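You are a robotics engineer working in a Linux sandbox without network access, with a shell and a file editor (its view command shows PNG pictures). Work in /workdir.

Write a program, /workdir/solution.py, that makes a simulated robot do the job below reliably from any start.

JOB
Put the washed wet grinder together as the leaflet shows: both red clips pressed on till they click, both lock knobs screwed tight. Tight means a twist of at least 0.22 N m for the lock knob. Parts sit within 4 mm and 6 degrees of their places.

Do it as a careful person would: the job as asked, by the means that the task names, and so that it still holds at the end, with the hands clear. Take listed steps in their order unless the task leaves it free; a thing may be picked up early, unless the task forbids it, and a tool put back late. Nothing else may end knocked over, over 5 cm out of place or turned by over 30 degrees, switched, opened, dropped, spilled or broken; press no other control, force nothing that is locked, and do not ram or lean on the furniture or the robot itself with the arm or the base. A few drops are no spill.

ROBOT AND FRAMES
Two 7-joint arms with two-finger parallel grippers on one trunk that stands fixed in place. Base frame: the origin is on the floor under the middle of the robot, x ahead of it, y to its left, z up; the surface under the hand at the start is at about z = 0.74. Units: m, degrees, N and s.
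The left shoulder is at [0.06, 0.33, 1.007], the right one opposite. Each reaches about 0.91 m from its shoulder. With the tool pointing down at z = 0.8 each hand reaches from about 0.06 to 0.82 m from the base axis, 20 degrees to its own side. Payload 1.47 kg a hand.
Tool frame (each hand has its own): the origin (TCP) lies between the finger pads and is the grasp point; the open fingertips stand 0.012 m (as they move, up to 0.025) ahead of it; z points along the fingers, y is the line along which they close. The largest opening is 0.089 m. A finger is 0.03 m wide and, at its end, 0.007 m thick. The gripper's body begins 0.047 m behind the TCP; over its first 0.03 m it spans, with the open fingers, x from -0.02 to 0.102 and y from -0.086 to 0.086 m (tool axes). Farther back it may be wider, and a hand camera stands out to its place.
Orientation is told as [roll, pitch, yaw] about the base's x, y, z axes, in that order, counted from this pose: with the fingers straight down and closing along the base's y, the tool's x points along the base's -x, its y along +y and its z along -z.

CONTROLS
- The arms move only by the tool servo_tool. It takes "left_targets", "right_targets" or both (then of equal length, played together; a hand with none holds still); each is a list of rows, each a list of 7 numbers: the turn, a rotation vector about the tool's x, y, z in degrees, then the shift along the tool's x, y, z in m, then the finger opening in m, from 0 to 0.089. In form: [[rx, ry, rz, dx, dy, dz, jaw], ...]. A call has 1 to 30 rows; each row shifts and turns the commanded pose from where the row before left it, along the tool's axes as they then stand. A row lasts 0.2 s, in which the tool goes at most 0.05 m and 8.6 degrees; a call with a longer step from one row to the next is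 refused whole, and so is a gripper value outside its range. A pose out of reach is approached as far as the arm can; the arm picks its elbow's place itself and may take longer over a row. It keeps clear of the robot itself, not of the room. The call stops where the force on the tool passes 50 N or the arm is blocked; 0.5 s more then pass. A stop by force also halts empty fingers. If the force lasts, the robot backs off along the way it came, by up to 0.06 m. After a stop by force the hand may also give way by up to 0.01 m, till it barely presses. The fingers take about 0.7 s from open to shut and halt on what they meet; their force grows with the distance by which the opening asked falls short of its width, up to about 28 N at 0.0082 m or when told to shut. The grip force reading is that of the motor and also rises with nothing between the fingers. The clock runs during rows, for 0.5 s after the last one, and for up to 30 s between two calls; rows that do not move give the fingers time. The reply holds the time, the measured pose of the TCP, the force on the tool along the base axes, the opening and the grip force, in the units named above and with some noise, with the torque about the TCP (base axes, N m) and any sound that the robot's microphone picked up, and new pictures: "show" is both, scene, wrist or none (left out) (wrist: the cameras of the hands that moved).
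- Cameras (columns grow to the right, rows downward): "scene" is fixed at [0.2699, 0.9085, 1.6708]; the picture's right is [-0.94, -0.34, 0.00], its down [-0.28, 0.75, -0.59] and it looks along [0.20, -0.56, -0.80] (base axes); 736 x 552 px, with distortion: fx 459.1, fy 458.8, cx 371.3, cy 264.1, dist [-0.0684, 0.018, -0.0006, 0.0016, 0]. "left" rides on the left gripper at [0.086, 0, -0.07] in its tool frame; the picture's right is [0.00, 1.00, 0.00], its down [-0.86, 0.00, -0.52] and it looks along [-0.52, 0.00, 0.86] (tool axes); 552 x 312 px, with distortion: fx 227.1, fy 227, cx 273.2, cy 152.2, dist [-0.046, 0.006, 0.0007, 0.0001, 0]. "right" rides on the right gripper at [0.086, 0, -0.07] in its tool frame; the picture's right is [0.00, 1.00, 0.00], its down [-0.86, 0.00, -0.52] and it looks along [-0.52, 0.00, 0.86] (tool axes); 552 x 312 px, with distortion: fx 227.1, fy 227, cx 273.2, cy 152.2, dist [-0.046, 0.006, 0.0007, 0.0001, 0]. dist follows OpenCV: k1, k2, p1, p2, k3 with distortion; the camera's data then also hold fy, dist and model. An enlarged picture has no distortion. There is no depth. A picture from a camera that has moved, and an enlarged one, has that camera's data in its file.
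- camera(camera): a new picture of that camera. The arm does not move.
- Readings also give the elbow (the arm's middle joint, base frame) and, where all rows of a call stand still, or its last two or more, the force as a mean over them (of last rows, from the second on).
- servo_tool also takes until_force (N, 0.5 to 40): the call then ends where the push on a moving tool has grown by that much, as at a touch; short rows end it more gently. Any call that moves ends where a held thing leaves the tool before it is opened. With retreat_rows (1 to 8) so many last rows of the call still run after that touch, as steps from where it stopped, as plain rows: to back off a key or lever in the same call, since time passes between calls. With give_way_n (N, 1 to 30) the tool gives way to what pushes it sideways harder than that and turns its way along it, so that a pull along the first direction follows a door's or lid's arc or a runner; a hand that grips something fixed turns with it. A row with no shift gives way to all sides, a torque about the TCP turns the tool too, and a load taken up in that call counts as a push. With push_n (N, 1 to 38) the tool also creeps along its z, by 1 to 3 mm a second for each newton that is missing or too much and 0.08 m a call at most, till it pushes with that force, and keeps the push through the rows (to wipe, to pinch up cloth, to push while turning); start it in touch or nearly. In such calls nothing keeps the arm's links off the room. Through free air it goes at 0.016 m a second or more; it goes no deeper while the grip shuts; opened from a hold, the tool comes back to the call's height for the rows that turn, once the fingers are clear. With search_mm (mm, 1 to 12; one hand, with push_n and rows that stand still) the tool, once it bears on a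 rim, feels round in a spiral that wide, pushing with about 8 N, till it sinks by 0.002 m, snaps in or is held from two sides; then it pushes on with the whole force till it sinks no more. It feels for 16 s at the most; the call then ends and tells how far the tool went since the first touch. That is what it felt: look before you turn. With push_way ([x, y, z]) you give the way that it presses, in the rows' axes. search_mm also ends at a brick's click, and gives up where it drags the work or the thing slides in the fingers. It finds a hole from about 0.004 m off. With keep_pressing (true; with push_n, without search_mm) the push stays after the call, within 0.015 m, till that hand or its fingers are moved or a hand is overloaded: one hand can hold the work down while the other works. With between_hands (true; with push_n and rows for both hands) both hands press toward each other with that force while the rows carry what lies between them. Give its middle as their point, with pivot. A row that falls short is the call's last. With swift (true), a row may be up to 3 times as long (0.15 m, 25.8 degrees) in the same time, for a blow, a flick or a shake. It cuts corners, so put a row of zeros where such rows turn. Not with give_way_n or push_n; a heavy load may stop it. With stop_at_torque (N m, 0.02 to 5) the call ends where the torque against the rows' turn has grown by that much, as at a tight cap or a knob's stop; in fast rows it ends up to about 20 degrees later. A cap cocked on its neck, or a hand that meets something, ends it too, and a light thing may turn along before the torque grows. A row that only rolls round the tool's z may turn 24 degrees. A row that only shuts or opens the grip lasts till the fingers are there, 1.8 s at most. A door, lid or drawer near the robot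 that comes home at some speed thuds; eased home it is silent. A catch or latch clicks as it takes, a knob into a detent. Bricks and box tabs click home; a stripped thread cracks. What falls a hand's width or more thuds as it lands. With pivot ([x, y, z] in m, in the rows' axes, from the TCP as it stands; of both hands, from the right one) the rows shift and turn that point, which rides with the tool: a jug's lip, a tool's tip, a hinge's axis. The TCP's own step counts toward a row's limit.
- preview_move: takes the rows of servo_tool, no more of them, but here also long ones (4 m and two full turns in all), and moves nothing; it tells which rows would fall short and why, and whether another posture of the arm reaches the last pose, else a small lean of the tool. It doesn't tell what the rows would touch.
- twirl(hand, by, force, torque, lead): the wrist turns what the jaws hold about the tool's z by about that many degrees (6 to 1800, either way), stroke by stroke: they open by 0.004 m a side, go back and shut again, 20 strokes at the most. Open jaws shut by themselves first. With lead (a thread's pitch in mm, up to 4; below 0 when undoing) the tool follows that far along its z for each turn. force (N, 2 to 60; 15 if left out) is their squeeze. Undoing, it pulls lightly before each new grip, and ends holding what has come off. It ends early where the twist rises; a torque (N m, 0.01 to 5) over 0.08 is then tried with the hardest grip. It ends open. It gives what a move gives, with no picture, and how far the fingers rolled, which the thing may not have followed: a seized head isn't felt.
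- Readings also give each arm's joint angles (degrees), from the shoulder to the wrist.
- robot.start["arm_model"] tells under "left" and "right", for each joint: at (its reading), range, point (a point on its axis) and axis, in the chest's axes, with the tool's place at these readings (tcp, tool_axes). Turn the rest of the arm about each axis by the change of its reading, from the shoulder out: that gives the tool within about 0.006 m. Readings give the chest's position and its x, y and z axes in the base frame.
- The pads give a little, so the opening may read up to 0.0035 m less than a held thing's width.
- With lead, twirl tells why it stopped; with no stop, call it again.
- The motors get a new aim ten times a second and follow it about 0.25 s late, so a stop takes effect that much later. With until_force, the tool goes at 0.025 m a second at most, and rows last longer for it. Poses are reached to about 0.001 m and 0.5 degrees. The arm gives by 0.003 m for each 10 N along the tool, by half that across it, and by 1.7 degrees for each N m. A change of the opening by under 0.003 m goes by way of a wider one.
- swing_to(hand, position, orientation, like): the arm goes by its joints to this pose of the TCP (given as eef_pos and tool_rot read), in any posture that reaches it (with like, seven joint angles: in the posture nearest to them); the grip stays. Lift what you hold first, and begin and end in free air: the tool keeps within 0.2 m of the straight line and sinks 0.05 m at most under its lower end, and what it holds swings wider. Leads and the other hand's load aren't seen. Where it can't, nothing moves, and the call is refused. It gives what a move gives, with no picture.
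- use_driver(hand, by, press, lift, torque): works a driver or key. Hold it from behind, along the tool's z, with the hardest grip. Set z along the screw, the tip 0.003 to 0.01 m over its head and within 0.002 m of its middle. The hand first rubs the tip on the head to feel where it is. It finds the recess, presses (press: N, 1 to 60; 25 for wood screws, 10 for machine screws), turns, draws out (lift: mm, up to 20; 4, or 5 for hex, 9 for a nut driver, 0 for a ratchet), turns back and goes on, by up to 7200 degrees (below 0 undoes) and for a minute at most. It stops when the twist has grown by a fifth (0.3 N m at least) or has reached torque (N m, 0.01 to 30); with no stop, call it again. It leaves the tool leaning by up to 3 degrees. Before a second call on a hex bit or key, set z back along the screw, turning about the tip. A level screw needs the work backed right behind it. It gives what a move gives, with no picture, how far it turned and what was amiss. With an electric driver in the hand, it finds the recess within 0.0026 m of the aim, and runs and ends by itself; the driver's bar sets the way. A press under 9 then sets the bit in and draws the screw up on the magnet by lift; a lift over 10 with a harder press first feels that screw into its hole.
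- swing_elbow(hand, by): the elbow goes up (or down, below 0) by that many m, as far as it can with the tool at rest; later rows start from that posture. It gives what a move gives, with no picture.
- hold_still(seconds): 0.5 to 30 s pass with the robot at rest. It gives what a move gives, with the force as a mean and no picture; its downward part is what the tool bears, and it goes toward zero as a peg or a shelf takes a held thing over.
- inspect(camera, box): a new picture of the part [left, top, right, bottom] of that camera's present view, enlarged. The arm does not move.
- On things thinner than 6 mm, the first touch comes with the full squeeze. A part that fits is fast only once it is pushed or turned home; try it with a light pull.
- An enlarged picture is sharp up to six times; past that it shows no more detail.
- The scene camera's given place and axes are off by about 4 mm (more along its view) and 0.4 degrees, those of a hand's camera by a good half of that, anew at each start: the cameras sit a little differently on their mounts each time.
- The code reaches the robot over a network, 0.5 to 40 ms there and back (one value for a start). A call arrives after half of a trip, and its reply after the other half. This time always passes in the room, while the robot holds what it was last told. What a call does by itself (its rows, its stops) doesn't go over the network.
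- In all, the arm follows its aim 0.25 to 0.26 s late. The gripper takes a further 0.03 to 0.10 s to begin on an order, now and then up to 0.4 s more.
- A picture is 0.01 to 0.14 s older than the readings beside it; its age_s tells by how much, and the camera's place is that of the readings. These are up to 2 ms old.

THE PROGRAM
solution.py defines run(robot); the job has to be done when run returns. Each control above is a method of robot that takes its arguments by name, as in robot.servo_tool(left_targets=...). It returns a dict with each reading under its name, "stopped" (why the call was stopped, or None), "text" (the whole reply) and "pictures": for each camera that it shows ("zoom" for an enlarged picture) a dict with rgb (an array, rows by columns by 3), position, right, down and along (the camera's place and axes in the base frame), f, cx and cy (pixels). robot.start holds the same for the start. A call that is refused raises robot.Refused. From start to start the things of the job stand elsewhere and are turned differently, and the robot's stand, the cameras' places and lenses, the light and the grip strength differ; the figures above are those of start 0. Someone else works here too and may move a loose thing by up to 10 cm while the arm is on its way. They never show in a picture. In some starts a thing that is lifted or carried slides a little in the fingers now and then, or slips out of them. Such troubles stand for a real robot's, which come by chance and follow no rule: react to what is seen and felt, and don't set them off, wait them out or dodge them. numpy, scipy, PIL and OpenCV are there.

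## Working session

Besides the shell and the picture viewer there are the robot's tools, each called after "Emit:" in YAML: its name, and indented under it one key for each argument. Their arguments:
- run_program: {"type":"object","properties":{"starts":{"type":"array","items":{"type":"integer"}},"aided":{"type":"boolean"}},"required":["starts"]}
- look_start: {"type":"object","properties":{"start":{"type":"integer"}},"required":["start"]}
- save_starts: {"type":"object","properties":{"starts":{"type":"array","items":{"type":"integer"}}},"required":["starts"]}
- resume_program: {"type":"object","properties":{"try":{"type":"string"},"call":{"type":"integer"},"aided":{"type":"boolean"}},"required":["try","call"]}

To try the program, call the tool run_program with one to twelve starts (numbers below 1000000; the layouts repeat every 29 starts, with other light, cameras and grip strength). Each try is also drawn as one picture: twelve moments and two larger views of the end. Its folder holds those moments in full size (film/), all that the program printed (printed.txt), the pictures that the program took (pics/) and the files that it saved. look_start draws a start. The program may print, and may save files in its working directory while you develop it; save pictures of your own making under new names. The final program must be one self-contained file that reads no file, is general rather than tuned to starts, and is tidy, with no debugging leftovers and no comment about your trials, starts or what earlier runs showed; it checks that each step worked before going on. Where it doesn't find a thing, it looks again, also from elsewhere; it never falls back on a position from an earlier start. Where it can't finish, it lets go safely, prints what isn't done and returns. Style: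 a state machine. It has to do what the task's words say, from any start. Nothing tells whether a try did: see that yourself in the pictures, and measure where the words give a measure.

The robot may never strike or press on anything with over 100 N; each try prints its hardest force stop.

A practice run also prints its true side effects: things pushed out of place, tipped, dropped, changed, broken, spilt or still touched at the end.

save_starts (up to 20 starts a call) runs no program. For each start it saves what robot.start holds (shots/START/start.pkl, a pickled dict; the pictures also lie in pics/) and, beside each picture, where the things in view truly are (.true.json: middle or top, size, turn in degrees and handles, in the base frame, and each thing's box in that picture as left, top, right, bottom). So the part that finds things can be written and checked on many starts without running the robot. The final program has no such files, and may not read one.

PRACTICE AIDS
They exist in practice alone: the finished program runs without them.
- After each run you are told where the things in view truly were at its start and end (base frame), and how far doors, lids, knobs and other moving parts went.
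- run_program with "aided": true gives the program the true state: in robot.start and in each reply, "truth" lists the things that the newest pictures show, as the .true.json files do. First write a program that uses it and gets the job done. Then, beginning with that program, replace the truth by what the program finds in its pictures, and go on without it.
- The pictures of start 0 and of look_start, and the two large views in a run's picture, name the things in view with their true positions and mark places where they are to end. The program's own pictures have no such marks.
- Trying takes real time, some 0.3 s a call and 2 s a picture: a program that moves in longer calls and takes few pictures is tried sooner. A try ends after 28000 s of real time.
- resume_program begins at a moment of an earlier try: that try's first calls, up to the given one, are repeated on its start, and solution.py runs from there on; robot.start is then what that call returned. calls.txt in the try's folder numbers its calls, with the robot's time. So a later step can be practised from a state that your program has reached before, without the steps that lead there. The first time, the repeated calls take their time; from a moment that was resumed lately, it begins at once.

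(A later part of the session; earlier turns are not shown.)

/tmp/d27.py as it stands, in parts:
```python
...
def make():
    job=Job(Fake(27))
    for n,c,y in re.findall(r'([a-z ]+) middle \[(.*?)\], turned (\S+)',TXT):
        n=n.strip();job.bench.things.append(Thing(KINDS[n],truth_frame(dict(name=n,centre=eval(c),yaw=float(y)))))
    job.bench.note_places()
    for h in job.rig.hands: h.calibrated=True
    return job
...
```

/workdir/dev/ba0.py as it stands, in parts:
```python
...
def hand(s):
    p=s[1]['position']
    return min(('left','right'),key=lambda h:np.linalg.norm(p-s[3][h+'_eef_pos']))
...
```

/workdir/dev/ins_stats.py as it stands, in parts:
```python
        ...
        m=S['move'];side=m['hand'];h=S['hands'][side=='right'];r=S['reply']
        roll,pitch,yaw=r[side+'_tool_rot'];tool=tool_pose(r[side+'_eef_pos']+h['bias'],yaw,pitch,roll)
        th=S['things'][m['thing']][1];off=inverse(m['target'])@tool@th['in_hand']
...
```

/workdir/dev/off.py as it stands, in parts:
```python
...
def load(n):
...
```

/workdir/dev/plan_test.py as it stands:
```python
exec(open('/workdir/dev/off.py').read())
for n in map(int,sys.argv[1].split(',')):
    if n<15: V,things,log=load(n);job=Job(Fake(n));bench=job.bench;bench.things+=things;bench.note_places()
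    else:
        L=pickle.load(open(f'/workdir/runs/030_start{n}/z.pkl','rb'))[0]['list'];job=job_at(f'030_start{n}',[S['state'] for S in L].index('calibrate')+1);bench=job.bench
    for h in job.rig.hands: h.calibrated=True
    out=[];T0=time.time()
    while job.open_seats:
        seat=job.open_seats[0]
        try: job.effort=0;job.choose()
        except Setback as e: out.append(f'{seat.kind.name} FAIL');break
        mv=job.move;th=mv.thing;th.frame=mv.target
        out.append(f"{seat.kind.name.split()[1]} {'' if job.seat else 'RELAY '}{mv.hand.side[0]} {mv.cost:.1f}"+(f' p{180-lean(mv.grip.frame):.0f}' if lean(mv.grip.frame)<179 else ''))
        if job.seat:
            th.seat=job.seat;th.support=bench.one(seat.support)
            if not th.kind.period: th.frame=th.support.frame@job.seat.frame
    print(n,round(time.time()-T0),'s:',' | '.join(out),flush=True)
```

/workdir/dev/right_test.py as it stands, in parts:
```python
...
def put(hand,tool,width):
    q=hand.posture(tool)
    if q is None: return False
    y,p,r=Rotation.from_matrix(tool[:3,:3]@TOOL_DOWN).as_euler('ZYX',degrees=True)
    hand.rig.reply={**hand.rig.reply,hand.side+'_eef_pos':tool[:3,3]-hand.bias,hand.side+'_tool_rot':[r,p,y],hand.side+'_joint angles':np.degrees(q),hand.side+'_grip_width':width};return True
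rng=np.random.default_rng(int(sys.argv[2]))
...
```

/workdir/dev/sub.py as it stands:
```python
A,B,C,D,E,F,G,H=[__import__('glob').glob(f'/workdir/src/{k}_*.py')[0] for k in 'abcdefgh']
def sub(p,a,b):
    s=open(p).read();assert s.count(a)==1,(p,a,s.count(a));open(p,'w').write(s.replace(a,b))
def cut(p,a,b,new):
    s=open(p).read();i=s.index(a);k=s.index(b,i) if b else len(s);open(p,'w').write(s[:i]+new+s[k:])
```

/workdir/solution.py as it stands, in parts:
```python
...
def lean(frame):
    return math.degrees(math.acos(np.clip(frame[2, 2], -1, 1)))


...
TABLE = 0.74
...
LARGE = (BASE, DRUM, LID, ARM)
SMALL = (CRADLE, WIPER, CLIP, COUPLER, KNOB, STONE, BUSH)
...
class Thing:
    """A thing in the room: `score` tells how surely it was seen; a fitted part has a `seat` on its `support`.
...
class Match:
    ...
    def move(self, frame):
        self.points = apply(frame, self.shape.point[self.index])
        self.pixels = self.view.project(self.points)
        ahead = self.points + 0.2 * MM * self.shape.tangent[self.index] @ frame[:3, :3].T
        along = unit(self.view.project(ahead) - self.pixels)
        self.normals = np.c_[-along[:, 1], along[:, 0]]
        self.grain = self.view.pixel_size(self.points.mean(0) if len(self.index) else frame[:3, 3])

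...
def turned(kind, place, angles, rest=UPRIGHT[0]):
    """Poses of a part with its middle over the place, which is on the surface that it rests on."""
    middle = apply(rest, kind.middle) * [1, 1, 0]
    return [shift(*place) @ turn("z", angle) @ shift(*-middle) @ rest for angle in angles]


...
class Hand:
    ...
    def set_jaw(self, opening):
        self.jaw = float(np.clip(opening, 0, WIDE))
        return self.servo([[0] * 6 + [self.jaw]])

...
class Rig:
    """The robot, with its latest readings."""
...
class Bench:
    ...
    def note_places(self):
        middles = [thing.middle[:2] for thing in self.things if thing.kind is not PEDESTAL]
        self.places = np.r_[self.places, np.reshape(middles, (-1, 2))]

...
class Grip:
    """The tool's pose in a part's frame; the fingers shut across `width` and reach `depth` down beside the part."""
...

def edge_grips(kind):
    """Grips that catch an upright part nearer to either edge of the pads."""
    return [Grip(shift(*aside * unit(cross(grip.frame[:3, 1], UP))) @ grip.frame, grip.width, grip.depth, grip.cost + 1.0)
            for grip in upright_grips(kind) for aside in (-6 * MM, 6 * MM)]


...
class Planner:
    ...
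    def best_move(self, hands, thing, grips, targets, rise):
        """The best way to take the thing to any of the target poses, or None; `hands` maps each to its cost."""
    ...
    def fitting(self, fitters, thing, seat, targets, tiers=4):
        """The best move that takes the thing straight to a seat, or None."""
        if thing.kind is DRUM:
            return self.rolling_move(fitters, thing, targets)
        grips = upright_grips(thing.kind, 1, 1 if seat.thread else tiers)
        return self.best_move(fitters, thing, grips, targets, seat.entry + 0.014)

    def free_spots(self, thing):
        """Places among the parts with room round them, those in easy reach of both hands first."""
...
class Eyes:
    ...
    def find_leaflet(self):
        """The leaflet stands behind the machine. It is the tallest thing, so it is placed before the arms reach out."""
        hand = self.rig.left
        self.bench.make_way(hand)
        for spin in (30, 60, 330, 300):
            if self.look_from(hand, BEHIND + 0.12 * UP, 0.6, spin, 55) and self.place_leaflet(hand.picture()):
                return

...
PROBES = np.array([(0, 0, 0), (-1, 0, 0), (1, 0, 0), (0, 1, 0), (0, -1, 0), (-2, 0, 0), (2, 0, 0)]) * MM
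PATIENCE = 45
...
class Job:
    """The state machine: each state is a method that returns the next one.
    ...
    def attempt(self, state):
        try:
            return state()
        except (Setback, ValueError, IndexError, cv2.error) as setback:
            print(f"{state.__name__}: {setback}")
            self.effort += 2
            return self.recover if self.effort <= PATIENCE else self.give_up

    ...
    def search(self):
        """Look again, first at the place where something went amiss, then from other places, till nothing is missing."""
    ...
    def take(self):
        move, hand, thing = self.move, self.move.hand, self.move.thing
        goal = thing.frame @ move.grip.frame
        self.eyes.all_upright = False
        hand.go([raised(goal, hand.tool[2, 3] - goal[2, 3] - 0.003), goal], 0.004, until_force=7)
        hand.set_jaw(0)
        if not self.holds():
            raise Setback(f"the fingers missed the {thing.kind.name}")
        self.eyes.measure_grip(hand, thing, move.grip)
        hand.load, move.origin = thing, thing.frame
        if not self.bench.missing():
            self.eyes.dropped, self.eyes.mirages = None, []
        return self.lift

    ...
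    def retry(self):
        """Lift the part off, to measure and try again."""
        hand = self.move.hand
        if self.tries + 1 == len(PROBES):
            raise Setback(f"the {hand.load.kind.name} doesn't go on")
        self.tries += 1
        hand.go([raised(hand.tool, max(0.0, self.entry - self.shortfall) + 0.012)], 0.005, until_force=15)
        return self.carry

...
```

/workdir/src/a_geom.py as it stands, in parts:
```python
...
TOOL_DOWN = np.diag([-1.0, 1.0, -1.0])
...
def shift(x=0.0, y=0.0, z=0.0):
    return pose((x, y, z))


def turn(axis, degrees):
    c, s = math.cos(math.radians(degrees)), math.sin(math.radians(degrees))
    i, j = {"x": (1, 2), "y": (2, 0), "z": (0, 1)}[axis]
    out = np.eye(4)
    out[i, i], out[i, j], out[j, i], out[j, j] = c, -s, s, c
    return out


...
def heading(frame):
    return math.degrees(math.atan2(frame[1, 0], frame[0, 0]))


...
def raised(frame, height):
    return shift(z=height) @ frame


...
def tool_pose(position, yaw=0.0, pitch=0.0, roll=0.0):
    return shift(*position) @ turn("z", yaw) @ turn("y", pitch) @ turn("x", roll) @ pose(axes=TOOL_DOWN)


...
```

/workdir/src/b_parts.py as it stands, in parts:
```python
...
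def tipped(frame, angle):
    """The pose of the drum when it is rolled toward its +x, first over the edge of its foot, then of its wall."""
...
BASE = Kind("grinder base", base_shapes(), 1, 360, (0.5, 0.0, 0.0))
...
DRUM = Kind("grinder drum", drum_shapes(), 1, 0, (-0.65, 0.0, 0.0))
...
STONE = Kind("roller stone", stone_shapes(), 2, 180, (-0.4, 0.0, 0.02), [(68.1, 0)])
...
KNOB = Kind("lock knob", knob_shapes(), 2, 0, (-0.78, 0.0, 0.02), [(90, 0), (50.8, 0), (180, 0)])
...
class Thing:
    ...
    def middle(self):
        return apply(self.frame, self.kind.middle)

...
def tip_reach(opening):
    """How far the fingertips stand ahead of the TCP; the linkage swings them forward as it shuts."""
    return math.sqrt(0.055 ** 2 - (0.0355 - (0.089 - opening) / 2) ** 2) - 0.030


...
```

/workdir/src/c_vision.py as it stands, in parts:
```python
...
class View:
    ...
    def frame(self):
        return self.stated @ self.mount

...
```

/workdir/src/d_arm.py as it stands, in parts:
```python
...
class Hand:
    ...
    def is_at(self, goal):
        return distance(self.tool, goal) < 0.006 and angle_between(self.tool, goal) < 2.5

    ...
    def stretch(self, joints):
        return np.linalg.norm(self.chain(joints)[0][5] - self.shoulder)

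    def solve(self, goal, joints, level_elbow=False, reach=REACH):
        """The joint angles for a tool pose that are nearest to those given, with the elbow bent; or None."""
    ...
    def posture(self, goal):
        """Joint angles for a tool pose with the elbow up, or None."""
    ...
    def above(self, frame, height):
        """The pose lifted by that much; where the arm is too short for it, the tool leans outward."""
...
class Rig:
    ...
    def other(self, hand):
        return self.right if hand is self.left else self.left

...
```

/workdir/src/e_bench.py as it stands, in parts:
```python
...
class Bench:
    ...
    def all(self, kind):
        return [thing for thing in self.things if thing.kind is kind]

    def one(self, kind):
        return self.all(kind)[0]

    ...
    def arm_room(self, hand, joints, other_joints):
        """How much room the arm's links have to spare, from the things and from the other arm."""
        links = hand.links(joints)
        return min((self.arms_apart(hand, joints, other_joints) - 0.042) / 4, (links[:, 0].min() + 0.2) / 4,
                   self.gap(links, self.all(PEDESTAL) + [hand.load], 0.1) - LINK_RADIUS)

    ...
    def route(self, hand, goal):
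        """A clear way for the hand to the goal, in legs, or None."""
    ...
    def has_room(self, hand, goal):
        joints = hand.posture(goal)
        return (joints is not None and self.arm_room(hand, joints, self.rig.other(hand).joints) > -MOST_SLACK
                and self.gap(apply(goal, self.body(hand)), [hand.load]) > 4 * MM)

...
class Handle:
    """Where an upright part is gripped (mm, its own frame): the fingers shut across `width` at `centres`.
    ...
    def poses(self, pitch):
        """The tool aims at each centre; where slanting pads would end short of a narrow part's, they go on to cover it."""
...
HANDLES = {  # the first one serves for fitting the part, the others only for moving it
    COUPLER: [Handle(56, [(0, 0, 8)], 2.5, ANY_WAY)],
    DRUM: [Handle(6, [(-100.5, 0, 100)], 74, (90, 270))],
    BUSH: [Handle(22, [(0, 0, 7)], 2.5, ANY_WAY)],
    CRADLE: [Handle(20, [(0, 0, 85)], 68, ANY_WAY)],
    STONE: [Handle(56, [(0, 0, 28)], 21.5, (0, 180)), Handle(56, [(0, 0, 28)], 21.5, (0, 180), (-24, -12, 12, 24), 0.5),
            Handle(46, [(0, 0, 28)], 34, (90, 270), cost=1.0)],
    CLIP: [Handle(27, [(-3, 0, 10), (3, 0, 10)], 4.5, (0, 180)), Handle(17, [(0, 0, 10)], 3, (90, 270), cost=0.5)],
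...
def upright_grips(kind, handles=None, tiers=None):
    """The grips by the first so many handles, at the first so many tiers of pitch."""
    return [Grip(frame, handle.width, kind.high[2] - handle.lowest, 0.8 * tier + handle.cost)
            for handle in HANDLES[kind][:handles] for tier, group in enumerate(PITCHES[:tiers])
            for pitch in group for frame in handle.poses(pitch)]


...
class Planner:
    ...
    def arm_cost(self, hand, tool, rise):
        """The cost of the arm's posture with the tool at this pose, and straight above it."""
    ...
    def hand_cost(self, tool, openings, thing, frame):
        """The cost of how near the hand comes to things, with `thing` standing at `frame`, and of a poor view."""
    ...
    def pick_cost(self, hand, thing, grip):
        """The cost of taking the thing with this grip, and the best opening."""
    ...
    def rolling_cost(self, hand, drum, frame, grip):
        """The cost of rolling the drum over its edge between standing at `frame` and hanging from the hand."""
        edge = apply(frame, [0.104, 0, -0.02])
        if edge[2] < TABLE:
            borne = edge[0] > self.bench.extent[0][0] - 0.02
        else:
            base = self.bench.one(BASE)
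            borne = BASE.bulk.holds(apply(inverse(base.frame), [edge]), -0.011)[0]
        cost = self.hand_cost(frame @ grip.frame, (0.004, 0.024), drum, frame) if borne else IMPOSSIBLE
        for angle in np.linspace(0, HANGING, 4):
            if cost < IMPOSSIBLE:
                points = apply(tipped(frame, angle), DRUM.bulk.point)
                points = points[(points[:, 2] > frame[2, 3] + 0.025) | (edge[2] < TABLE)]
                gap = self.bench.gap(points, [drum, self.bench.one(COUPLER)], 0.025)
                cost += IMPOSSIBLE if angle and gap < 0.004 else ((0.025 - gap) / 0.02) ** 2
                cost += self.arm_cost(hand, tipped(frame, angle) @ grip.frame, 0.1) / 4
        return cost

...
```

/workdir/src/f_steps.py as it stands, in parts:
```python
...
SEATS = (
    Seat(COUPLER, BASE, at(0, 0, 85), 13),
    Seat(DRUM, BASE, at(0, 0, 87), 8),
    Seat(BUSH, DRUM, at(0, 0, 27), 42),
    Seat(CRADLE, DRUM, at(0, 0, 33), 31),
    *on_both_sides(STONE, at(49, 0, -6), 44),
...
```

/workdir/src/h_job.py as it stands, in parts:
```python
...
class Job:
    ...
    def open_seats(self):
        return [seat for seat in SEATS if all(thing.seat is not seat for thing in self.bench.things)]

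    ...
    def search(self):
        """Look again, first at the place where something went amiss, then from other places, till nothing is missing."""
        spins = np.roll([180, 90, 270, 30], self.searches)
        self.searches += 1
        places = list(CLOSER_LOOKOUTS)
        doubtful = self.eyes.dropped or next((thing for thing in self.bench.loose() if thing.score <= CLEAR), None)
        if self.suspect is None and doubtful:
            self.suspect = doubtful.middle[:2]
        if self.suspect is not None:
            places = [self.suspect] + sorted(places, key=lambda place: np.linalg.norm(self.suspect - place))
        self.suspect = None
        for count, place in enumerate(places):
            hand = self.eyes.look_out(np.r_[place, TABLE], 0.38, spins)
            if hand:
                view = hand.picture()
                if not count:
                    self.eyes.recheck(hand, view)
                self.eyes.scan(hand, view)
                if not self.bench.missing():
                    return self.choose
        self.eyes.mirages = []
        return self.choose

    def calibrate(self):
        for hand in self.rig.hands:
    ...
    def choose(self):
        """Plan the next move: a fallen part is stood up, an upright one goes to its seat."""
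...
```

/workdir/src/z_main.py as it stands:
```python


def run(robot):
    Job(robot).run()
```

View /workdir/runs/035_start23/film.png

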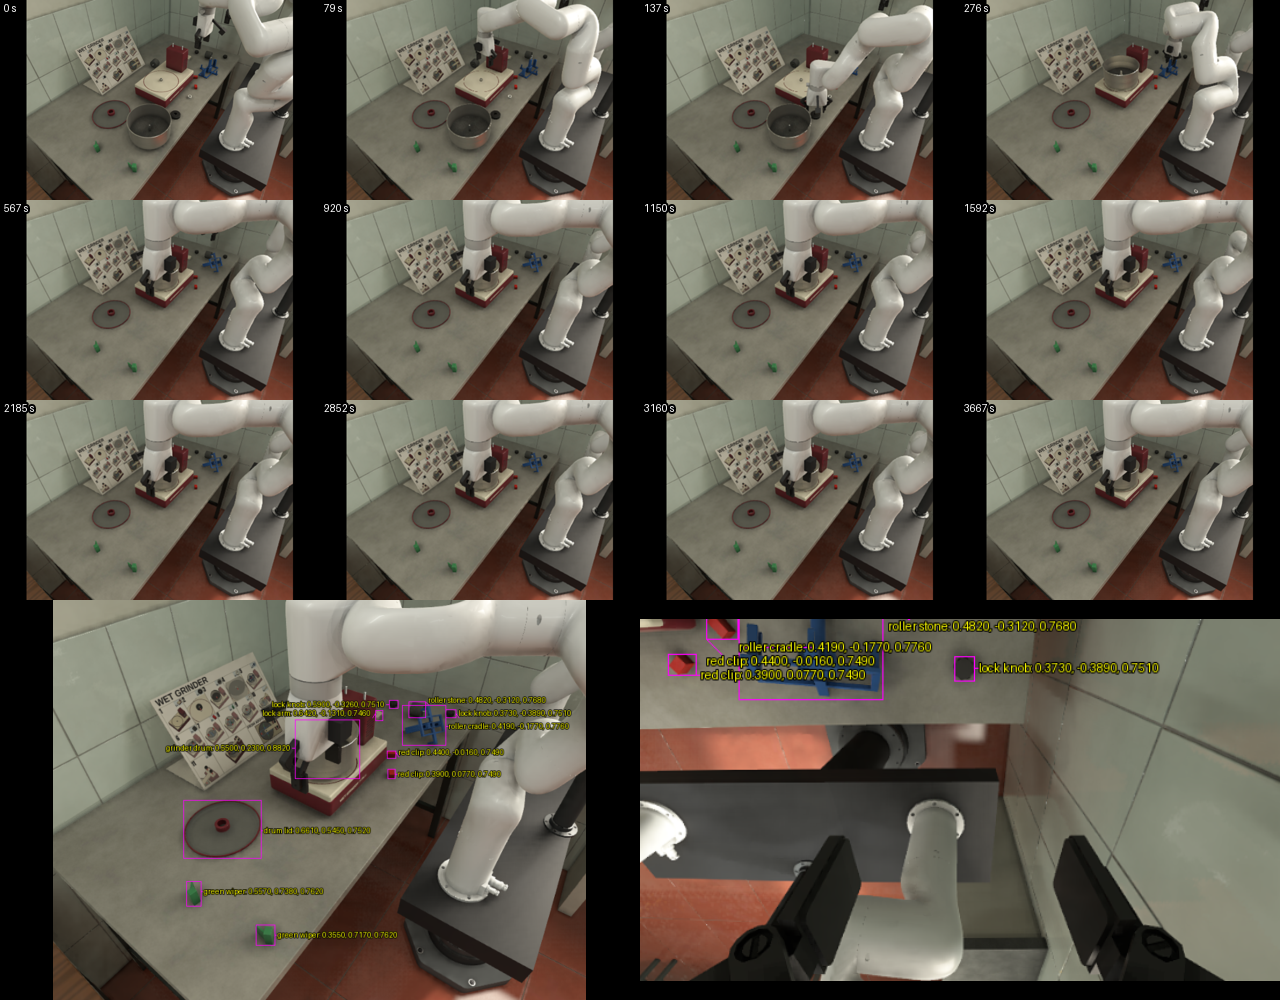

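```bash
cd /workdir && export OMP_NUM_THREADS=1 OPENBLAS_NUM_THREADS=1 && python - <<'E'
exec(open('dev/sub.py').read())
sub(E,"""                cost += self.arm_cost(hand, tipped(frame, angle) @ grip.frame, 0.1) / 4
""","""                cost += min(extra + self.arm_cost(hand, tipped(frame, angle) @ grip.frame, rise) / 4
                            for rise, extra in ((0.1, 0.0), (0.03, 3.0))[:1 if angle else 2])
""")
sub(H,"""        self.eyes.mirages = []
        return self.choose
""","""        self.eyes.mirages = []
        self.effort += 9
        return self.choose
""")
E
python dev/build.py --final
cat > /tmp/p27.py <<'E'
__name__='x'
exec(open('/tmp/d27.py').read())
job=make();bench=job.bench
while job.open_seats:
    seat=job.open_seats[0]
    try: job.effort=0;job.choose()
    except Setback as e: print(seat.kind.name,'FAIL');break
    mv=job.move;th=mv.thing;th.frame=mv.target
    print(f"{th.kind.name} {'' if job.seat else 'RELAY '}{mv.hand.side[0]} {mv.cost:.1f} {heading(mv.origin):.0f}->{heading(mv.target):.0f}",flush=True)
    if th.kind is DRUM:
        for r in (0,.03,.046,.076):
            j=mv.hand.solve(raised(mv.target@mv.grip.frame,r),mv.hand.posture(mv.target@mv.grip.frame),reach=1);print('  ',r,j is not None and (mv.hand.stretch(j),np.degrees(j).round()))
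    if job.seat:
        th.seat=job.seat;th.support=bench.one(seat.support)
        if not th.kind.period: th.frame=th.support.frame@job.seat.frame
E
timeout 45 python /tmp/p27.py & timeout 25 python dev/plan_test.py 13 | cut -c1-200
for r in 026 027 028 029 030 031 032 033; do echo $r $(ls -d runs/${r}_* | wc -l) $(for f in runs/${r}_*/log.txt; do grep "^==" $f | tail -1 | awk '{print $4"/"$6}'; done); done 2>/dev/null; wait
```

```text
black coupler l 2.5 -96->-90
grinder drum l 4.2 149->135
   0 (np.float64(0.6284420644245411), array([14., 49.,  0., 52.,  0., 79., 59.]))
   0.03 (np.float64(0.6369366715530941), array([14., 50., -0., 45.,  0., 85., 59.]))
   0.046 (np.float64(0.6415844724075745), array([14., 51., -0., 40.,  0., 89., 59.]))
   0.076 False
white bush l 3.6 172->165
roller cradle l 0.0 -78->-90
13 12 s: coupler l 2.5 p12 | drum l 2.0 | bush l 3.7 | cradle l 0.0 | stone RELAY r 5.1 | stone l 2.5 | stone RELAY r 5.1 | stone l 2.6 | clip l 2.5 | clip l 3.0 p12 | wiper l 1.6 | wiper l 1.9 | lid 
026 1 n1618/2843
027 12 n50/409 n53/399 n826/5322 n716/4800 n1482/8751 n1148/5943 n643/5257 n670/4826 n770/5267 n593/4078 n787/5061 n657/4064
028 0
029 5 n334/503 n436/1129 n897/1758 n0/0 n0/0
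roller stone RELAY r 5.1 -150->-135
030 7 n1072/2676 n1010/2485 n697/1851 n1456/2704 n707/1806 n691/1781 n793/2072
031 10 n675/1849 n700/1906 n651/1847 n678/1912 n727/1994 n707/1884 n658/1852 n658/1809 n820/2089 n755/1954
roller stone l 2.6 -135->-90
032 12 n695/2672 n740/2790 n64/137 n717/2766 n119/202 n719/2833 n115/193 n702/2730 n685/2603 n625/2498 n59/113 n57/113
033 9 n725/1851 n757/1833 n713/1681 n713/1819 n722/1877 n770/1885 n850/1458 n902/2117 n653/1670
lock arm RELAY r 3.6 -97->-120
roller stone FAIL
```

```bash
cd /workdir && export OMP_NUM_THREADS=1 OPENBLAS_NUM_THREADS=1 && cat > /tmp/s27.py <<'E'
__name__='x'
exec(open('/tmp/d27.py').read())
job=make();b=job.bench;P=job.planner
th=[t for t in b.all(STONE) if t.middle[0]>0.8][0]
for hi,H_ in enumerate(HANDLES[STONE]):
  for pitch in (34,-34,44,-44,54,-54,62,-62):
    for fr in H_.poses(pitch):
      T=th.frame@fr
      for hand in job.rig.hands:
        c=[round(float(P.arm_cost(hand,T,r)),1) for r in (0,0.04,0.07)]
        if c[0]<99:
            j=hand.posture(T)
            print(hi,pitch,hand.side,T[:3,2].round(2),T[:3,0].round(1),c,round(P.hand_cost(T,(H_.width,H_.width+.018),th,th.frame),1),round(hand.stretch(j),3),np.degrees(j).round())
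        else:
            j=hand.posture(T)
            if j is not None: print('   room',hi,pitch,hand.side,T[:3,2].round(2),round(b.arm_room(hand,j,P.parked[job.rig.other(hand)]),3),np.degrees(j).round())
E
timeout 40 python /tmp/s27.py
```

```text
   room 0 44 left [ 0.68 -0.12 -0.72] -0.076 [ 22.  70.  -3.  55. -25.  13.  35.]
   room 0 -44 left [ 0.68 -0.12 -0.72] -0.076 [  22.   70.   -3.   55.  -25.   13. -145.]
   room 0 54 left [ 0.8  -0.14 -0.59] -0.094 [ 35.  72. -23.  65.   1.  -6.  27.]
   room 0 -54 left [ 0.8  -0.14 -0.59] -0.094 [  35.   72.  -23.   65.    1.   -6. -153.]
   room 0 62 left [ 0.87 -0.15 -0.47] -0.094 [ 34.  76. -10.  60.  47. -19. -26.]
   room 0 62 right [ 0.87 -0.15 -0.47] -0.094 [ 31.  81.  -2.  36. -77.  35.  98.]
   room 0 -62 left [ 0.87 -0.15 -0.47] -0.094 [ 34.  76. -10.  60.  47. -19. 154.]
   room 0 -62 right [ 0.87 -0.15 -0.47] -0.094 [ 31.  82.  -2.  36. -77.  35. -82.]
   room 1 34 left [ 0.49 -0.43 -0.76] -0.054 [18. 75.  2. 43. 30. 27. -7.]
   room 1 34 left [ 0.52 -0.27 -0.81] -0.073 [19. 76.  2. 41.  7. 28.  8.]
   room 1 44 left [ 0.63 -0.41 -0.66] -0.075 [ 17.  70.   9.  57.  38.   7. -19.]
   room 1 44 left [ 0.66 -0.27 -0.7 ] -0.069 [20. 70.  2. 59.  2.  6. 13.]
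   room 1 44 left [ 0.71  0.03 -0.7 ] -0.085 [ 24.  73.  -2.  48. -44.  23.  45.]
   room 1 44 left [ 0.73  0.17 -0.66] -0.086 [ 27.  77.  -2.  40. -53.  34.  45.]
   room 1 44 right [ 0.73  0.17 -0.66] -0.028 [ 25.  77.  -3.  45. -33.  12.  75.]
   room 1 -44 left [ 0.71  0.03 -0.7 ] -0.085 [  24.   73.   -2.   48.  -44.   23. -135.]
   room 1 -44 left [ 0.73  0.17 -0.66] -0.086 [  27.   77.   -2.   40.  -53.   34. -135.]
   room 1 -44 right [ 0.73  0.17 -0.66] -0.028 [  25.   77.   -3.   45.  -33.   12. -105.]
   room 1 54 left [ 0.76 -0.38 -0.54] -0.046 [ 12.  72.   9.  65. -21. -14.  36.]
   room 1 54 left [ 0.78 -0.26 -0.57] -0.071 [ 24.  70.  -5.  67.   1. -11.  20.]
   room 1 54 left [ 0.82 -0.02 -0.57] -0.086 [ 32.  71. -23.  58. -54.   6.  70.]
   room 1 54 right [ 0.82 -0.02 -0.57] -0.07 [ 27.  78.  -2.  40. -65.  24.  97.]
   room 1 54 left [ 0.84  0.09 -0.54] -0.08 [ 25.  71.  -3.  53. -81.  25.  72.]
   room 1 54 right [ 0.84  0.09 -0.54] -0.043 [ 33.  77. -22.  48. -52.   6. 110.]
   room 1 -54 left [ 0.76 -0.38 -0.54] -0.046 [  12.   72.    9.   65.  -21.  -14. -144.]
   room 1 -54 left [ 0.82 -0.02 -0.57] -0.086 [  32.   71.  -22.   58.  -54.    6. -110.]
   room 1 -54 right [ 0.82 -0.02 -0.57] -0.07 [ 27.  78.  -2.  40. -65.  24. -83.]
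   room 1 -54 left [ 0.84  0.09 -0.54] -0.08 [  25.   71.   -2.   53.  -81.   25. -108.]
   room 1 -54 right [ 0.84  0.09 -0.54] -0.043 [ 33.  77. -22.  48. -52.   6. -70.]
   room 1 62 left [ 0.84 -0.34 -0.43] -0.063 [ 18.  73.   2.  68.  -4. -26.  27.]
   room 1 62 left [ 0.85 -0.25 -0.46] -0.073 [ 26.  73.  -3.  68.  16. -23.   6.]
   room 1 62 left [ 0.89 -0.06 -0.46] -0.08 [ 49.  83. -41.  62.  45. -10.  -5.]
   room 1 62 right [ 0.89 -0.06 -0.46] -0.08 [ 29.  77.  -2.  44. -87.  27. 118.]
   room 1 62 left [ 0.9   0.03 -0.43] -0.065 [ 55.  88. -57.  66.  20.  -5.  24.]
   room 1 62 right [ 0.9   0.03 -0.43] -0.056 [ 51.  87. -56.  57.  -6.  -2.  99.]
   room 1 -62 left [ 0.84 -0.34 -0.43] -0.063 [  18.   73.    2.   68.   -4.  -26. -153.]
   room 1 -62 right [ 0.89 -0.06 -0.46] -0.08 [ 29.  77.  -2.  44. -87.  27. -62.]
   room 1 -62 left [ 0.9   0.03 -0.43] -0.065 [  55.   88.  -57.   66.   20.   -5. -156.]
   room 1 -62 right [ 0.9   0.03 -0.43] -0.056 [ 51.  87. -56.  57.  -7.  -2. -80.]
```

```bash
cd /workdir && export OMP_NUM_THREADS=1 OPENBLAS_NUM_THREADS=1 && sed -n 104,112p src/b_parts.py; sed -n 8,46p src/b_parts.py | grep -n bulk; cat > /tmp/s27.py <<'E'
__name__='x'
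exec(open('/tmp/d27.py').read())
job=make();b=job.bench;P=job.planner
th=[t for t in b.all(STONE) if t.middle[0]>0.8][0]
for yaw,roll,pitch,cx in itertools.product((-24,-12,0,12,24,156,168,180,192,204),(-24,-12,0,12,24),(34,44,54,-34,-44,-54),(0,-8)):
      H_=Handle(56,[(cx,0,28)],21.5,(yaw,),(roll,))
      T=th.frame@next(H_.poses(pitch))
      if T[0,2]<0: continue
      for hand in job.rig.hands:
        if P.arm_cost(hand,T,0)<99:
            c=[round(float(P.arm_cost(hand,T,r)),1) for r in (0,0.04,0.07)]
            j=hand.posture(T)
            print(yaw,roll,pitch,cx,hand.side,T[:3,2].round(2),c,[round(P.hand_cost(T,(H_.width,H_.width+s),th,th.frame),1) for s in (.009,.018,.028)],round(hand.stretch(j),3),round(b.arm_room(hand,j,P.parked[job.rig.other(hand)]),3),np.degrees(j).round())
E
timeout 40 python /tmp/s27.py
```

```text
def stone_shapes():
    look = Shape(2).loft([(circle(26.4), -23), (circle(28), -21.4), (circle(28), 21.4), (circle(26.4), 23)], STONE_AXIS)
    for z0, z1 in ((-32, -23), (23, 32)):
        look.prism(circle(4, count=12), z0, z1, frame=STONE_AXIS)
    return look, Shape(8).prism(disc(28), -23, 23, frame=STONE_AXIS).prism(square(4), -32, 32, frame=STONE_AXIS)


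def clip_shapes():
    look = Shape(1.2).box(-8.35, 8.35, -13.4, 13.4, 0, 17.5).mark(rectangle(-5.95, 5.95, -10.9, 10.9), 0, facing=-1)
33:    bulk = Shape(8).box(-119, 213, -112, 112, 0, 84).box(135, 208, -60, 60, 84, TOWER_TOP).box(-7, 7, -7, 7, 84, 98)
37:        bulk.prism(square(4, STUD_X, y), TOWER_TOP, STUD_TOP)
38:    return look, bulk
192 24 34 0 right [ 0.62  0.34 -0.71] [2.5, 2.5, 2.5] [3.0, 3.0, 3.0] 0.642 0.001 [23. 80.  3. 40.  7. 16. 21.]
192 24 34 -8 right [ 0.62  0.34 -0.71] [1.2, 1.2, 1.2] [inf, inf, inf] 0.635 0.003 [23. 76.  3. 46.  7. 13. 21.]
204 12 34 -8 right [ 0.57  0.3  -0.76] [16.1, 16.1, 16.1] [inf, inf, inf] 0.643 -0.001 [24. 79.  1. 38.  4. 23. 10.]
204 24 34 0 right [ 0.6   0.45 -0.66] [14.4, 14.4, 14.4] [0.4, 0.4, 0.4] 0.641 -0.0 [ 23.  79.   3.  41.  33.  15. -13.]
204 24 34 -8 right [ 0.6   0.45 -0.66] [1.3, 1.3, 1.3] [1.7, 1.7, 1.7] 0.636 0.004 [ 23.  76.   3.  46.  36.  13. -17.]
```

```bash
cd /workdir && export OMP_NUM_THREADS=1 OPENBLAS_NUM_THREADS=1 && python - <<'E'
exec(open('dev/sub.py').read())
sub(E,"""            Handle(46, [(0, 0, 28)], 34, (90, 270), cost=1.0)],""","""            Handle(46, [(0, 0, 28)], 34, (90, 270), cost=1.0),
            Handle(56, [(-4, 0, 28), (4, 0, 28)], 21.5, (-18, 18, 162, 198), (-26, -20, 20, 26), 12.0)],""")
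E
python dev/build.py --final
cat > /tmp/r27.py <<'E'
__name__='x'
exec(open('/tmp/d27.py').read())
def put(hand,T):
    j=hand.posture(T);r=hand.rig.reply=dict(hand.rig.reply)
    r[hand.side+'_joint angles']=np.degrees(j);r[hand.side+'_eef_pos']=T[:3,3]-hand.bias
    r[hand.side+'_tool_rot']=Rotation.from_matrix(T[:3,:3]@TOOL_DOWN).as_euler('xyz',degrees=True);hand.command=hand.tool
    assert hand.is_at(T)
job=make();b=job.bench;P=job.planner
th=[t for t in b.all(STONE) if t.middle[0]>0.8][0];F=th.frame
rng=np.random.default_rng(0)
for k in range(6):
    th.frame=shift(*rng.normal(0,.0015,2)*(k>0))@F@turn('z',rng.normal(0,1.5)*(k>0))
    ok=sorted([(round(float(c[0]+g.cost),1),c[1],i) for i,g in enumerate(upright_grips(STONE)) if (c:=P.pick_cost(job.rig.right,th,g))[0]<99]);print(ok,flush=True)
    if ok and k<3:
        g=upright_grips(STONE)[ok[0][2]];h=job.rig.right
        for x in job.rig.hands: put(x,x.park)
        goal=h.above(th.frame@g.frame,g.depth+.072);print('  room',b.has_room(h,goal),'route',b.route(h,goal) is not None,flush=True)
E
timeout 50 python /tmp/p27.py > /tmp/o1 & timeout 40 python /tmp/r27.py; wait; cat /tmp/o1
```

```text
[(18.6, 0.074, 282), (29.4, 0.074, 283)]
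  room True route True
[(17.8, 0.074, 282), (28.4, 0.074, 283)]
  room True route True
[(19.8, 0.074, 282)]
  room True route True
[(16.5, 0.074, 283), (18.2, 0.074, 282), (19.0, 0.074, 298), (31.7, 0.074, 299)]
[(19.0, 0.074, 298), (31.0, 0.074, 283)]
[(18.4, 0.074, 282), (29.6, 0.074, 283)]
black coupler l 2.5 -96->-90
grinder drum l 4.2 149->135
   0 (np.float64(0.6284420644245411), array([14., 49.,  0., 52.,  0., 79., 59.]))
   0.03 (np.float64(0.6369366715530941), array([14., 50., -0., 45.,  0., 85., 59.]))
   0.046 (np.float64(0.6415844724075745), array([14., 51., -0., 40.,  0., 89., 59.]))
   0.076 False
white bush l 3.6 172->165
roller cradle l 0.0 -78->-90
roller stone RELAY r 5.1 -150->-135
roller stone l 2.6 -135->-90
roller stone RELAY r 21.8 -10->90
roller stone l 2.8 90->90
red clip l 2.1 -144->-90
red clip l 2.1 176->90
green wiper l 1.5 102->90
green wiper RELAY l 5.9 82->-45
green wiper l 1.6 -45->-90
drum lid l 1.1 -90->-90
lock arm r 4.4 -97->-90
lock knob l 2.1 -76->-45
lock knob FAIL
```

```bash
cd /workdir && export OMP_NUM_THREADS=1 OPENBLAS_NUM_THREADS=1 && cat > /tmp/k27.py <<'E'
__name__='x'
exec(open('/tmp/d27.py').read())
job=make();b=job.bench;P=job.planner;h=job.rig.left
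print([(e,round(h.stretch(np.radians([0,40,0,e,0,60,0])),4)) for e in range(-5,50,5)],np.degrees(h.limits).round().tolist())
g=upright_grips(KNOB,1,1)[12];print(g.frame[:3,3],tip_reach(.032))
for s in SEATS[-2:]:
    T=b.one(BASE).frame@s.frame@g.frame;T=tool_pose(T[:3,3],180);print(T[:3,3])
    for r in (0,.008,.013,.02,.027,.035):
        G=raised(T,r);j=h.solve(G,np.radians([22,45,0,40,0,80,20]),True,1)
        print('  ',r,round(float(np.linalg.norm(G[:3,3]-.247*G[:3,2]-h.shoulder)),3),j is not None and (round(h.stretch(j),4),np.degrees(j).round(),round(b.arm_room(h,j,P.parked[job.rig.right]),3)),P.arm_cost(h,G,0))
E
timeout 30 python /tmp/k27.py; grep -n "REACH" src/*.py
```

```text
[(-5, np.float64(0.6299)), (0, np.float64(0.636)), (5, np.float64(0.641)), (10, np.float64(0.6448)), (15, np.float64(0.6473)), (20, np.float64(0.6487)), (25, np.float64(0.6488)), (30, np.float64(0.6476)), (35, np.float64(0.6453)), (40, np.float64(0.6417)), (45, np.float64(0.6369))] [[-175.0, 175.0], [-116.0, 118.0], [-175.0, 175.0], [-3.0, 181.0], [-175.0, 175.0], [-95.0, 178.0], [-175.0, 175.0]]
[0.         0.         0.03055273] 0.024552726787943423
[0.617      0.059      1.00555273]
   0 0.666 (np.float64(0.5961), array([26., 30.,  0., 70., -0., 80., 26.]), 0.04) 0.0
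   0.008 0.669 (np.float64(0.5994), array([26., 30.,  0., 68., -0., 82., 26.]), 0.04) 0.0
   0.013 0.671 (np.float64(0.6016), array([26., 30.,  0., 67., -0., 83., 26.]), 0.04) 0.0
   0.02 0.674 (np.float64(0.6046), array([26., 31.,  0., 66., -0., 84., 26.]), 0.04) 0.0
   0.027 0.677 (np.float64(0.607), array([26., 31.,  0., 64., -0., 85., 26.]), 0.04) 0.0
   0.035 0.68 (np.float64(0.6113), array([26., 31.,  0., 62., -0., 87., 26.]), 0.04) 0.0
[0.683      0.059      1.00555273]
   0 0.722 False inf
   0.008 0.725 False inf
   0.013 0.727 False inf
   0.02 0.729 False inf
   0.027 0.732 False inf
   0.035 0.735 False inf
src/d_arm.py:7:REACH = 0.645
src/d_arm.py:86:    def solve(self, goal, joints, level_elbow=False, reach=REACH):
src/d_arm.py:132:            if joints is not None and self.stretch(joints) < REACH - 0.01:
src/e_bench.py:125:        reach = max(REACH, hand.stretch(joints) + 4 * MM)
```

```bash
cd /workdir && export OMP_NUM_THREADS=1 OPENBLAS_NUM_THREADS=1 && python - <<'E'
exec(open('dev/sub.py').read())
sub(E,'''def edge_grips(kind):''','''def leaning_grips(kind):
    """Grips that lean just a little, for a thread that an upright tool can't quite reach."""
    handle = HANDLES[kind][0]
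    return [Grip(frame, handle.width, kind.high[2] - handle.lowest, 3.0 * abs(pitch))
            for pitch in (4, -4, 5, -5, 6, -6) for frame in handle.poses(pitch)]


def edge_grips(kind):''')
sub(E,"""        grips = upright_grips(thing.kind, 1, 1 if seat.thread else tiers)
""","""        grips = upright_grips(thing.kind, 1, tiers)
        if seat.thread:
            grips = upright_grips(thing.kind, 1, 1) + leaning_grips(thing.kind)
""")
sub(H,"""        hand.set_jaw(0)
        return self.retry
""","""        hand.set_jaw(0)
        self.effort += 15
        return self.retry
""")
sub(H,"""        if self.tries + 1 == len(PROBES):""","""        if self.tries + 1 == len(PROBES) or self.effort > PATIENCE:""")
E
python dev/build.py --final; cp solution.py solution_final.py
python - <<'E'
import re,pickle
TXT=re.search(r'TXT=(".*")',open('/tmp/d27.py').read())[1]
f=pickle.load(open('shots/27/start.pkl','rb'))['pictures']['left']['f']
open('solution.py','a').write('''
import re,time
TXT=%s
class Done(BaseException): pass
def run(robot,dry=None):
    T0=time.time();job=Job(robot);b=job.bench
    K={k.name:k for k in LARGE+SMALL}
    for n,c,y in re.findall(r'([a-z ]+) middle \\[(.*?)\\], turned (\\S+)',TXT):
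        n=n.strip();c=eval(c);off={'grinder base':(0.047,0),'green wiper':(0.005,0.012),'lock arm':(0.0875,0)}.get(n,(0,0))
        b.things.append(Thing(K[n],shift(*c[:2],TABLE)@turn('z',float(y))@shift(-off[0],-off[1])))
    knob=abs(robot.start['pictures']['left']['f']-%r)<1e-6
    todo=[SEATS[-3],SEATS[-1]] if knob else list(SEATS[:2])
    Job.open_seats=property(lambda self:[s for s in todo if all(t.seat is not s for t in b.things)])
    call=Rig.call;N=[0]
    def logged(self,control,**a):
        if time.time()-T0>400: raise Done()
        r=call(self,control,**a);N[0]+=1
        if control=='twirl': print('TWIRL',round(time.time()-T0),[l for l in r['text'].splitlines() if not l.startswith(('right','chest'))])
        elif r.get('stopped') or 'out of reach' in r['text']: print('  stop',r['stopped'],'out of reach' in r['text'])
        return r
    Rig.call=logged
    if dry:
        for h in job.rig.hands: h.calibrated=True
        b.note_places();todo[:]=todo[1:];job.choose();print(job.move.cost,job.seat,180-lean(job.move.grip.frame),time.time()-T0);return
    try:
        if not knob: job.eyes.find_leaflet()
        state=job.calibrate;stone=False
        while state:
            if state==job.choose and not job.open_seats:
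                if knob or stone: break
                stone=True;th=[t for t in b.all(STONE) if t.middle[0]>0.8][0];P=job.planner
                job.move=P.best_move(P.movers,th,upright_grips(STONE),[f for s in P.free_spots(th)[:2] for f in turned(STONE,s,range(0,360,45))],0.04);job.seat=None;state=job.approach
            print(state.__name__,N[0],round(time.time()-T0),end=' | ')
            was=state;state=job.attempt(state)
            if stone and was==job.approach and state==job.choose: stone=False
    except Done: print('cut')
'''%(TXT,float(f)))
E
timeout 60 python -c "
import solution,pickle
class R: start=pickle.load(open('shots/27/start.pkl','rb'))
solution.run(R(),True)"
```

```text
17.414481907342243 None 0.0 5.826560735702515
```

Emit:
run_program:
  starts: [27,56]
  aided: true

```text
start 27: the program ran to its end; ended at 376 s after 187 calls; force stops 0; side effects: none; picture: runs/037_start27/film.png
truly, at the start (base frame, m): black coupler middle [0.487, 0.289, 0.748], turned -96.0 degrees; grinder drum middle [0.549, 0.492, 0.795], turned -91.0 degrees; white bush middle [0.427, 0.162, 0.746], turned 172.0 degrees; roller cradle middle [0.549, -0.112, 0.799], turned -78.0 degrees; roller stone middle [0.862, 0.027, 0.768], turned -10.0 degrees; green wiper middle [0.525, 0.649, 0.762], turned 102.0 degrees; roller stone middle [0.657, -0.357, 0.768], turned -150.0 degrees; green wiper middle [0.707, 0.683, 0.762], turned 82.0 degrees; drum lid middle [0.78, 0.513, 0.752], turned -90.0 degrees; lock arm middle [0.757, -0.147, 0.746], turned -97.0 degrees; red clip middle [0.434, 0.207, 0.749], turned -144.0 degrees; red clip middle [0.418, 0.36, 0.749], turned 176.0 degrees; lock knob middle [0.502, 0.086, 0.751], turned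 -76.0 degrees; lock knob middle [0.531, -0.253, 0.751], turned 85.0 degrees; grinder base middle [0.65, 0.184, 0.864], turned -90.0 degrees
truly, at the end (base frame, m): black coupler middle [0.487, 0.289, 0.748], turned -96.0 degrees; grinder drum middle [0.549, 0.492, 0.795], turned -91.0 degrees; white bush middle [0.427, 0.162, 0.746], turned 172.0 degrees; roller cradle middle [0.549, -0.112, 0.799], turned -78.0 degrees; roller stone middle [0.862, 0.027, 0.768], turned -10.0 degrees; green wiper middle [0.525, 0.649, 0.762], turned 102.0 degrees; green wiper middle [0.707, 0.683, 0.762], turned 82.0 degrees; drum lid middle [0.78, 0.513, 0.752], turned -90.0 degrees; lock arm middle [0.649, 0.142, 0.968], turned -90.0 degrees; red clip middle [0.434, 0.207, 0.749], turned -144.0 degrees; red clip middle [0.418, 0.36, 0.749], turned 176.0 degrees; lock knob middle [0.502, 0.086, 0.751], turned -76.0 degrees; lock knob middle [0.683, 0.058, 0.987], turned -118.0 degrees; grinder base middle [0.65, 0.184, 0.864], turned -90.0 degrees
calibrate 0 0 |   stop None True
  stop None True
  stop None True
  stop None True
  stop None True
choose 57 64 | approach 57 64 | take 64 74 | lift 68 79 | carry 69 81 | align 76 91 | insert 81 95 |   stop stopped in row 20 (right hand): the force on the tool changed by as much as was asked; the commanded pose now lies on the row's line, as far along as the tool got False
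settle 86 108 | release 86 108 | verify 89 112 | choose 91 113 | approach 91 119 | take 98 131 | lift 102 136 | carry 103 138 | set_down 104 143 |   stop stopped in row 10 (right hand): the force on the tool changed by as much as was asked; the commanded pose now lies on the row's line, as far along as the tool got False
release 106 149 | check_spot 109 152 | choose 110 153 | approach 110 160 |   stop None True
  stop None True
search 121 177 | choose 128 184 | examine 128 184 |   stop None True
  stop None True
choose 153 217 | approach 153 223 |   stop None True
take 163 244 | lift 167 249 | carry 168 251 | align 175 264 | insert 180 268 |   stop stopped in row 8 (left hand): the force on the tool changed by as much as was asked; the commanded pose now lies on the row's line, as far along as the tool got False
settle 185 276 | screw 185 276 | TWIRL 334 ['clock: 313.0', 'left_eef_pos: [0.6838, 0.0584, 1.0119]', 'left_tool_rot: [-1.7, -3.0, -13.6]', 'left_contact_force: [1.0, 0.6, -0.7]', 'left_mean force: [-0.48, 0.05, 0.04]', 'left_wrist_torque: [0.01, -0.01, 0.01]', 'left_grip_width: 0.0487', 'left_gripper_force: 0.0', 'left_joint angles: [11.4, 49.4, 30.1, 41.2, -21.7, 89.8, -162.9]', 'left_elbow: [0.2998, 0.251, 1.1635]', 'fingers rolled: 1060.0', 'strokes: 7']
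TWIRL 411 ['clock: 376.2', 'left_eef_pos: [0.6832, 0.0591, 1.0077]', 'left_tool_rot: [-2.4, -3.0, -4.5]', 'left_contact_force: [1.2, -0.2, 0.0]', 'left_mean force: [-0.57, 0.19, -0.07]', 'left_wrist_torque: [-0.01, -0.01, 0.01]', 'left_grip_width: 0.0459', 'left_gripper_force: 0.1', 'left_joint angles: [11.3, 47.3, 27.2, 45.3, -18.8, 87.0, -154.3]', 'left_elbow: [0.3001, 0.258, 1.1702]', 'fingers rolled: 890.0', 'strokes: 6']
cut

start 56: the program ran to its end; ended at 349 s after 147 calls; force stops 0; side effects: none; picture: runs/037_start56/film.png
truly, at the start (base frame, m): black coupler middle [0.487, 0.289, 0.748], turned -96.0 degrees; grinder drum middle [0.549, 0.492, 0.795], turned -91.0 degrees; white bush middle [0.427, 0.162, 0.746], turned 172.0 degrees; roller cradle middle [0.549, -0.112, 0.799], turned -78.0 degrees; roller stone middle [0.862, 0.027, 0.768], turned -10.0 degrees; green wiper middle [0.525, 0.649, 0.762], turned 102.0 degrees; roller stone middle [0.657, -0.356, 0.768], turned -150.0 degrees; green wiper middle [0.707, 0.683, 0.762], turned 82.0 degrees; drum lid middle [0.78, 0.513, 0.752], turned -90.0 degrees; lock arm middle [0.757, -0.147, 0.746], turned -97.0 degrees; red clip middle [0.434, 0.207, 0.749], turned -144.0 degrees; red clip middle [0.418, 0.36, 0.749], turned 177.0 degrees; lock knob middle [0.502, 0.086, 0.751], turned -76.0 degrees; lock knob middle [0.531, -0.253, 0.751], turned 85.0 degrees; grinder base middle [0.65, 0.184, 0.864], turned -90.0 degrees
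truly, at the end (base frame, m): black coupler middle [0.487, 0.289, 0.748], turned -96.0 degrees; grinder drum middle [0.549, 0.492, 0.795], turned -91.0 degrees; white bush middle [0.427, 0.162, 0.746], turned 172.0 degrees; roller cradle middle [0.549, -0.112, 0.799], turned -78.0 degrees; roller stone middle [0.862, 0.027, 0.768], turned -10.0 degrees; green wiper middle [0.525, 0.649, 0.762], turned 102.0 degrees; roller stone middle [0.657, -0.356, 0.768], turned -150.0 degrees; green wiper middle [0.707, 0.683, 0.762], turned 82.0 degrees; drum lid middle [0.78, 0.513, 0.752], turned -90.0 degrees; lock arm middle [0.65, 0.142, 0.969], turned -90.0 degrees; red clip middle [0.434, 0.207, 0.749], turned -144.0 degrees; red clip middle [0.418, 0.36, 0.749], turned 177.0 degrees; lock knob middle [0.502, 0.086, 0.751], turned -76.0 degrees; lock knob middle [0.683, 0.058, 0.986], turned 68.0 degrees; grinder base middle [0.65, 0.184, 0.864], turned -90.0 degrees
calibrate 0 0 |   stop None True
  stop None True
choose 53 62 | approach 53 62 |   stop None True
take 61 74 | lift 65 78 | carry 66 79 | align 73 90 | insert 78 94 |   stop stopped in row 20 (right hand): the force on the tool changed by as much as was asked; the commanded pose now lies on the row's line, as far along as the tool got False
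settle 83 108 | release 83 108 | verify 86 112 | choose 88 113 | approach 88 119 | take 95 133 | lift 99 138 | carry 100 140 | set_down 101 144 |   stop stopped in row 10 (right hand): the force on the tool changed by as much as was asked; the commanded pose now lies on the row's line, as far along as the tool got False
release 103 150 | check_spot 106 153 | choose 107 153 | approach 107 160 |   stop None True
take 117 176 | lift 121 180 | carry 122 181 | align 129 193 | insert 134 197 |   stop stopped in row 10 (left hand): the force on the tool changed by as much as was asked; the commanded pose now lies on the row's line, as far along as the tool got False
settle 139 204 | screw 139 204 | TWIRL 269 ['clock: 246.7', 'left_eef_pos: [0.683, 0.0586, 1.0078]', 'left_tool_rot: [-2.1, -3.6, -11.3]', 'left_contact_force: [0.2, 0.4, 0.2]', 'left_mean force: [-0.5, 0.06, -0.18]', 'left_wrist_torque: [-0.01, -0.01, 0.02]', 'left_grip_width: 0.0468', 'left_gripper_force: 0.0', 'left_joint angles: [10.3, 47.0, 29.0, 46.4, -20.0, 86.4, -160.6]', 'left_elbow: [0.2974, 0.2616, 1.1707]', 'fingers rolled: 1060.0', 'strokes: 7']
TWIRL 341 ['clock: 318.7', 'left_eef_pos: [0.6829, 0.0584, 1.003]', 'left_tool_rot: [-3.9, 0.1, 47.0]', 'left_contact_force: [-1.0, 0.3, -0.7]', 'left_mean force: [-0.32, -0.13, 0.17]', 'left_wrist_torque: [0.01, 0.0, 0.02]', 'left_grip_width: 0.046', 'left_gripper_force: 0.1', 'left_joint angles: [14.0, 45.7, 19.9, 47.2, -13.0, 85.1, -104.6]', 'left_elbow: [0.291, 0.2537, 1.1754]', 'fingers rolled: 841.0', 'strokes: 7']
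TWIRL 371 ['clock: 344.6', 'left_eef_pos: [0.6829, 0.0589, 1.0025]', 'left_tool_rot: [-3.4, 0.8, 46.3]', 'left_contact_force: [0.4, 0.3, 0.8]', 'left_mean force: [0.53, -0.28, 0.15]', 'left_wrist_torque: [0.03, -0.05, 0.0]', 'left_grip_width: 0.0471', 'left_gripper_force: 0.0', 'left_joint angles: [14.3, 47.3, 19.9, 44.4, -12.8, 87.0, -105.6]', 'left_elbow: [0.2978, 0.2513, 1.1698]', 'fingers rolled: 195.0', 'strokes: 3', 'stopped: the twist at the wrist rose to the torque asked for']
release 142 371 | verify 145 376 |
```

```bash
cd /workdir && cp solution.py /tmp/solution_iso.py && cp solution_final.py solution.py
```

```text
(no output)
```

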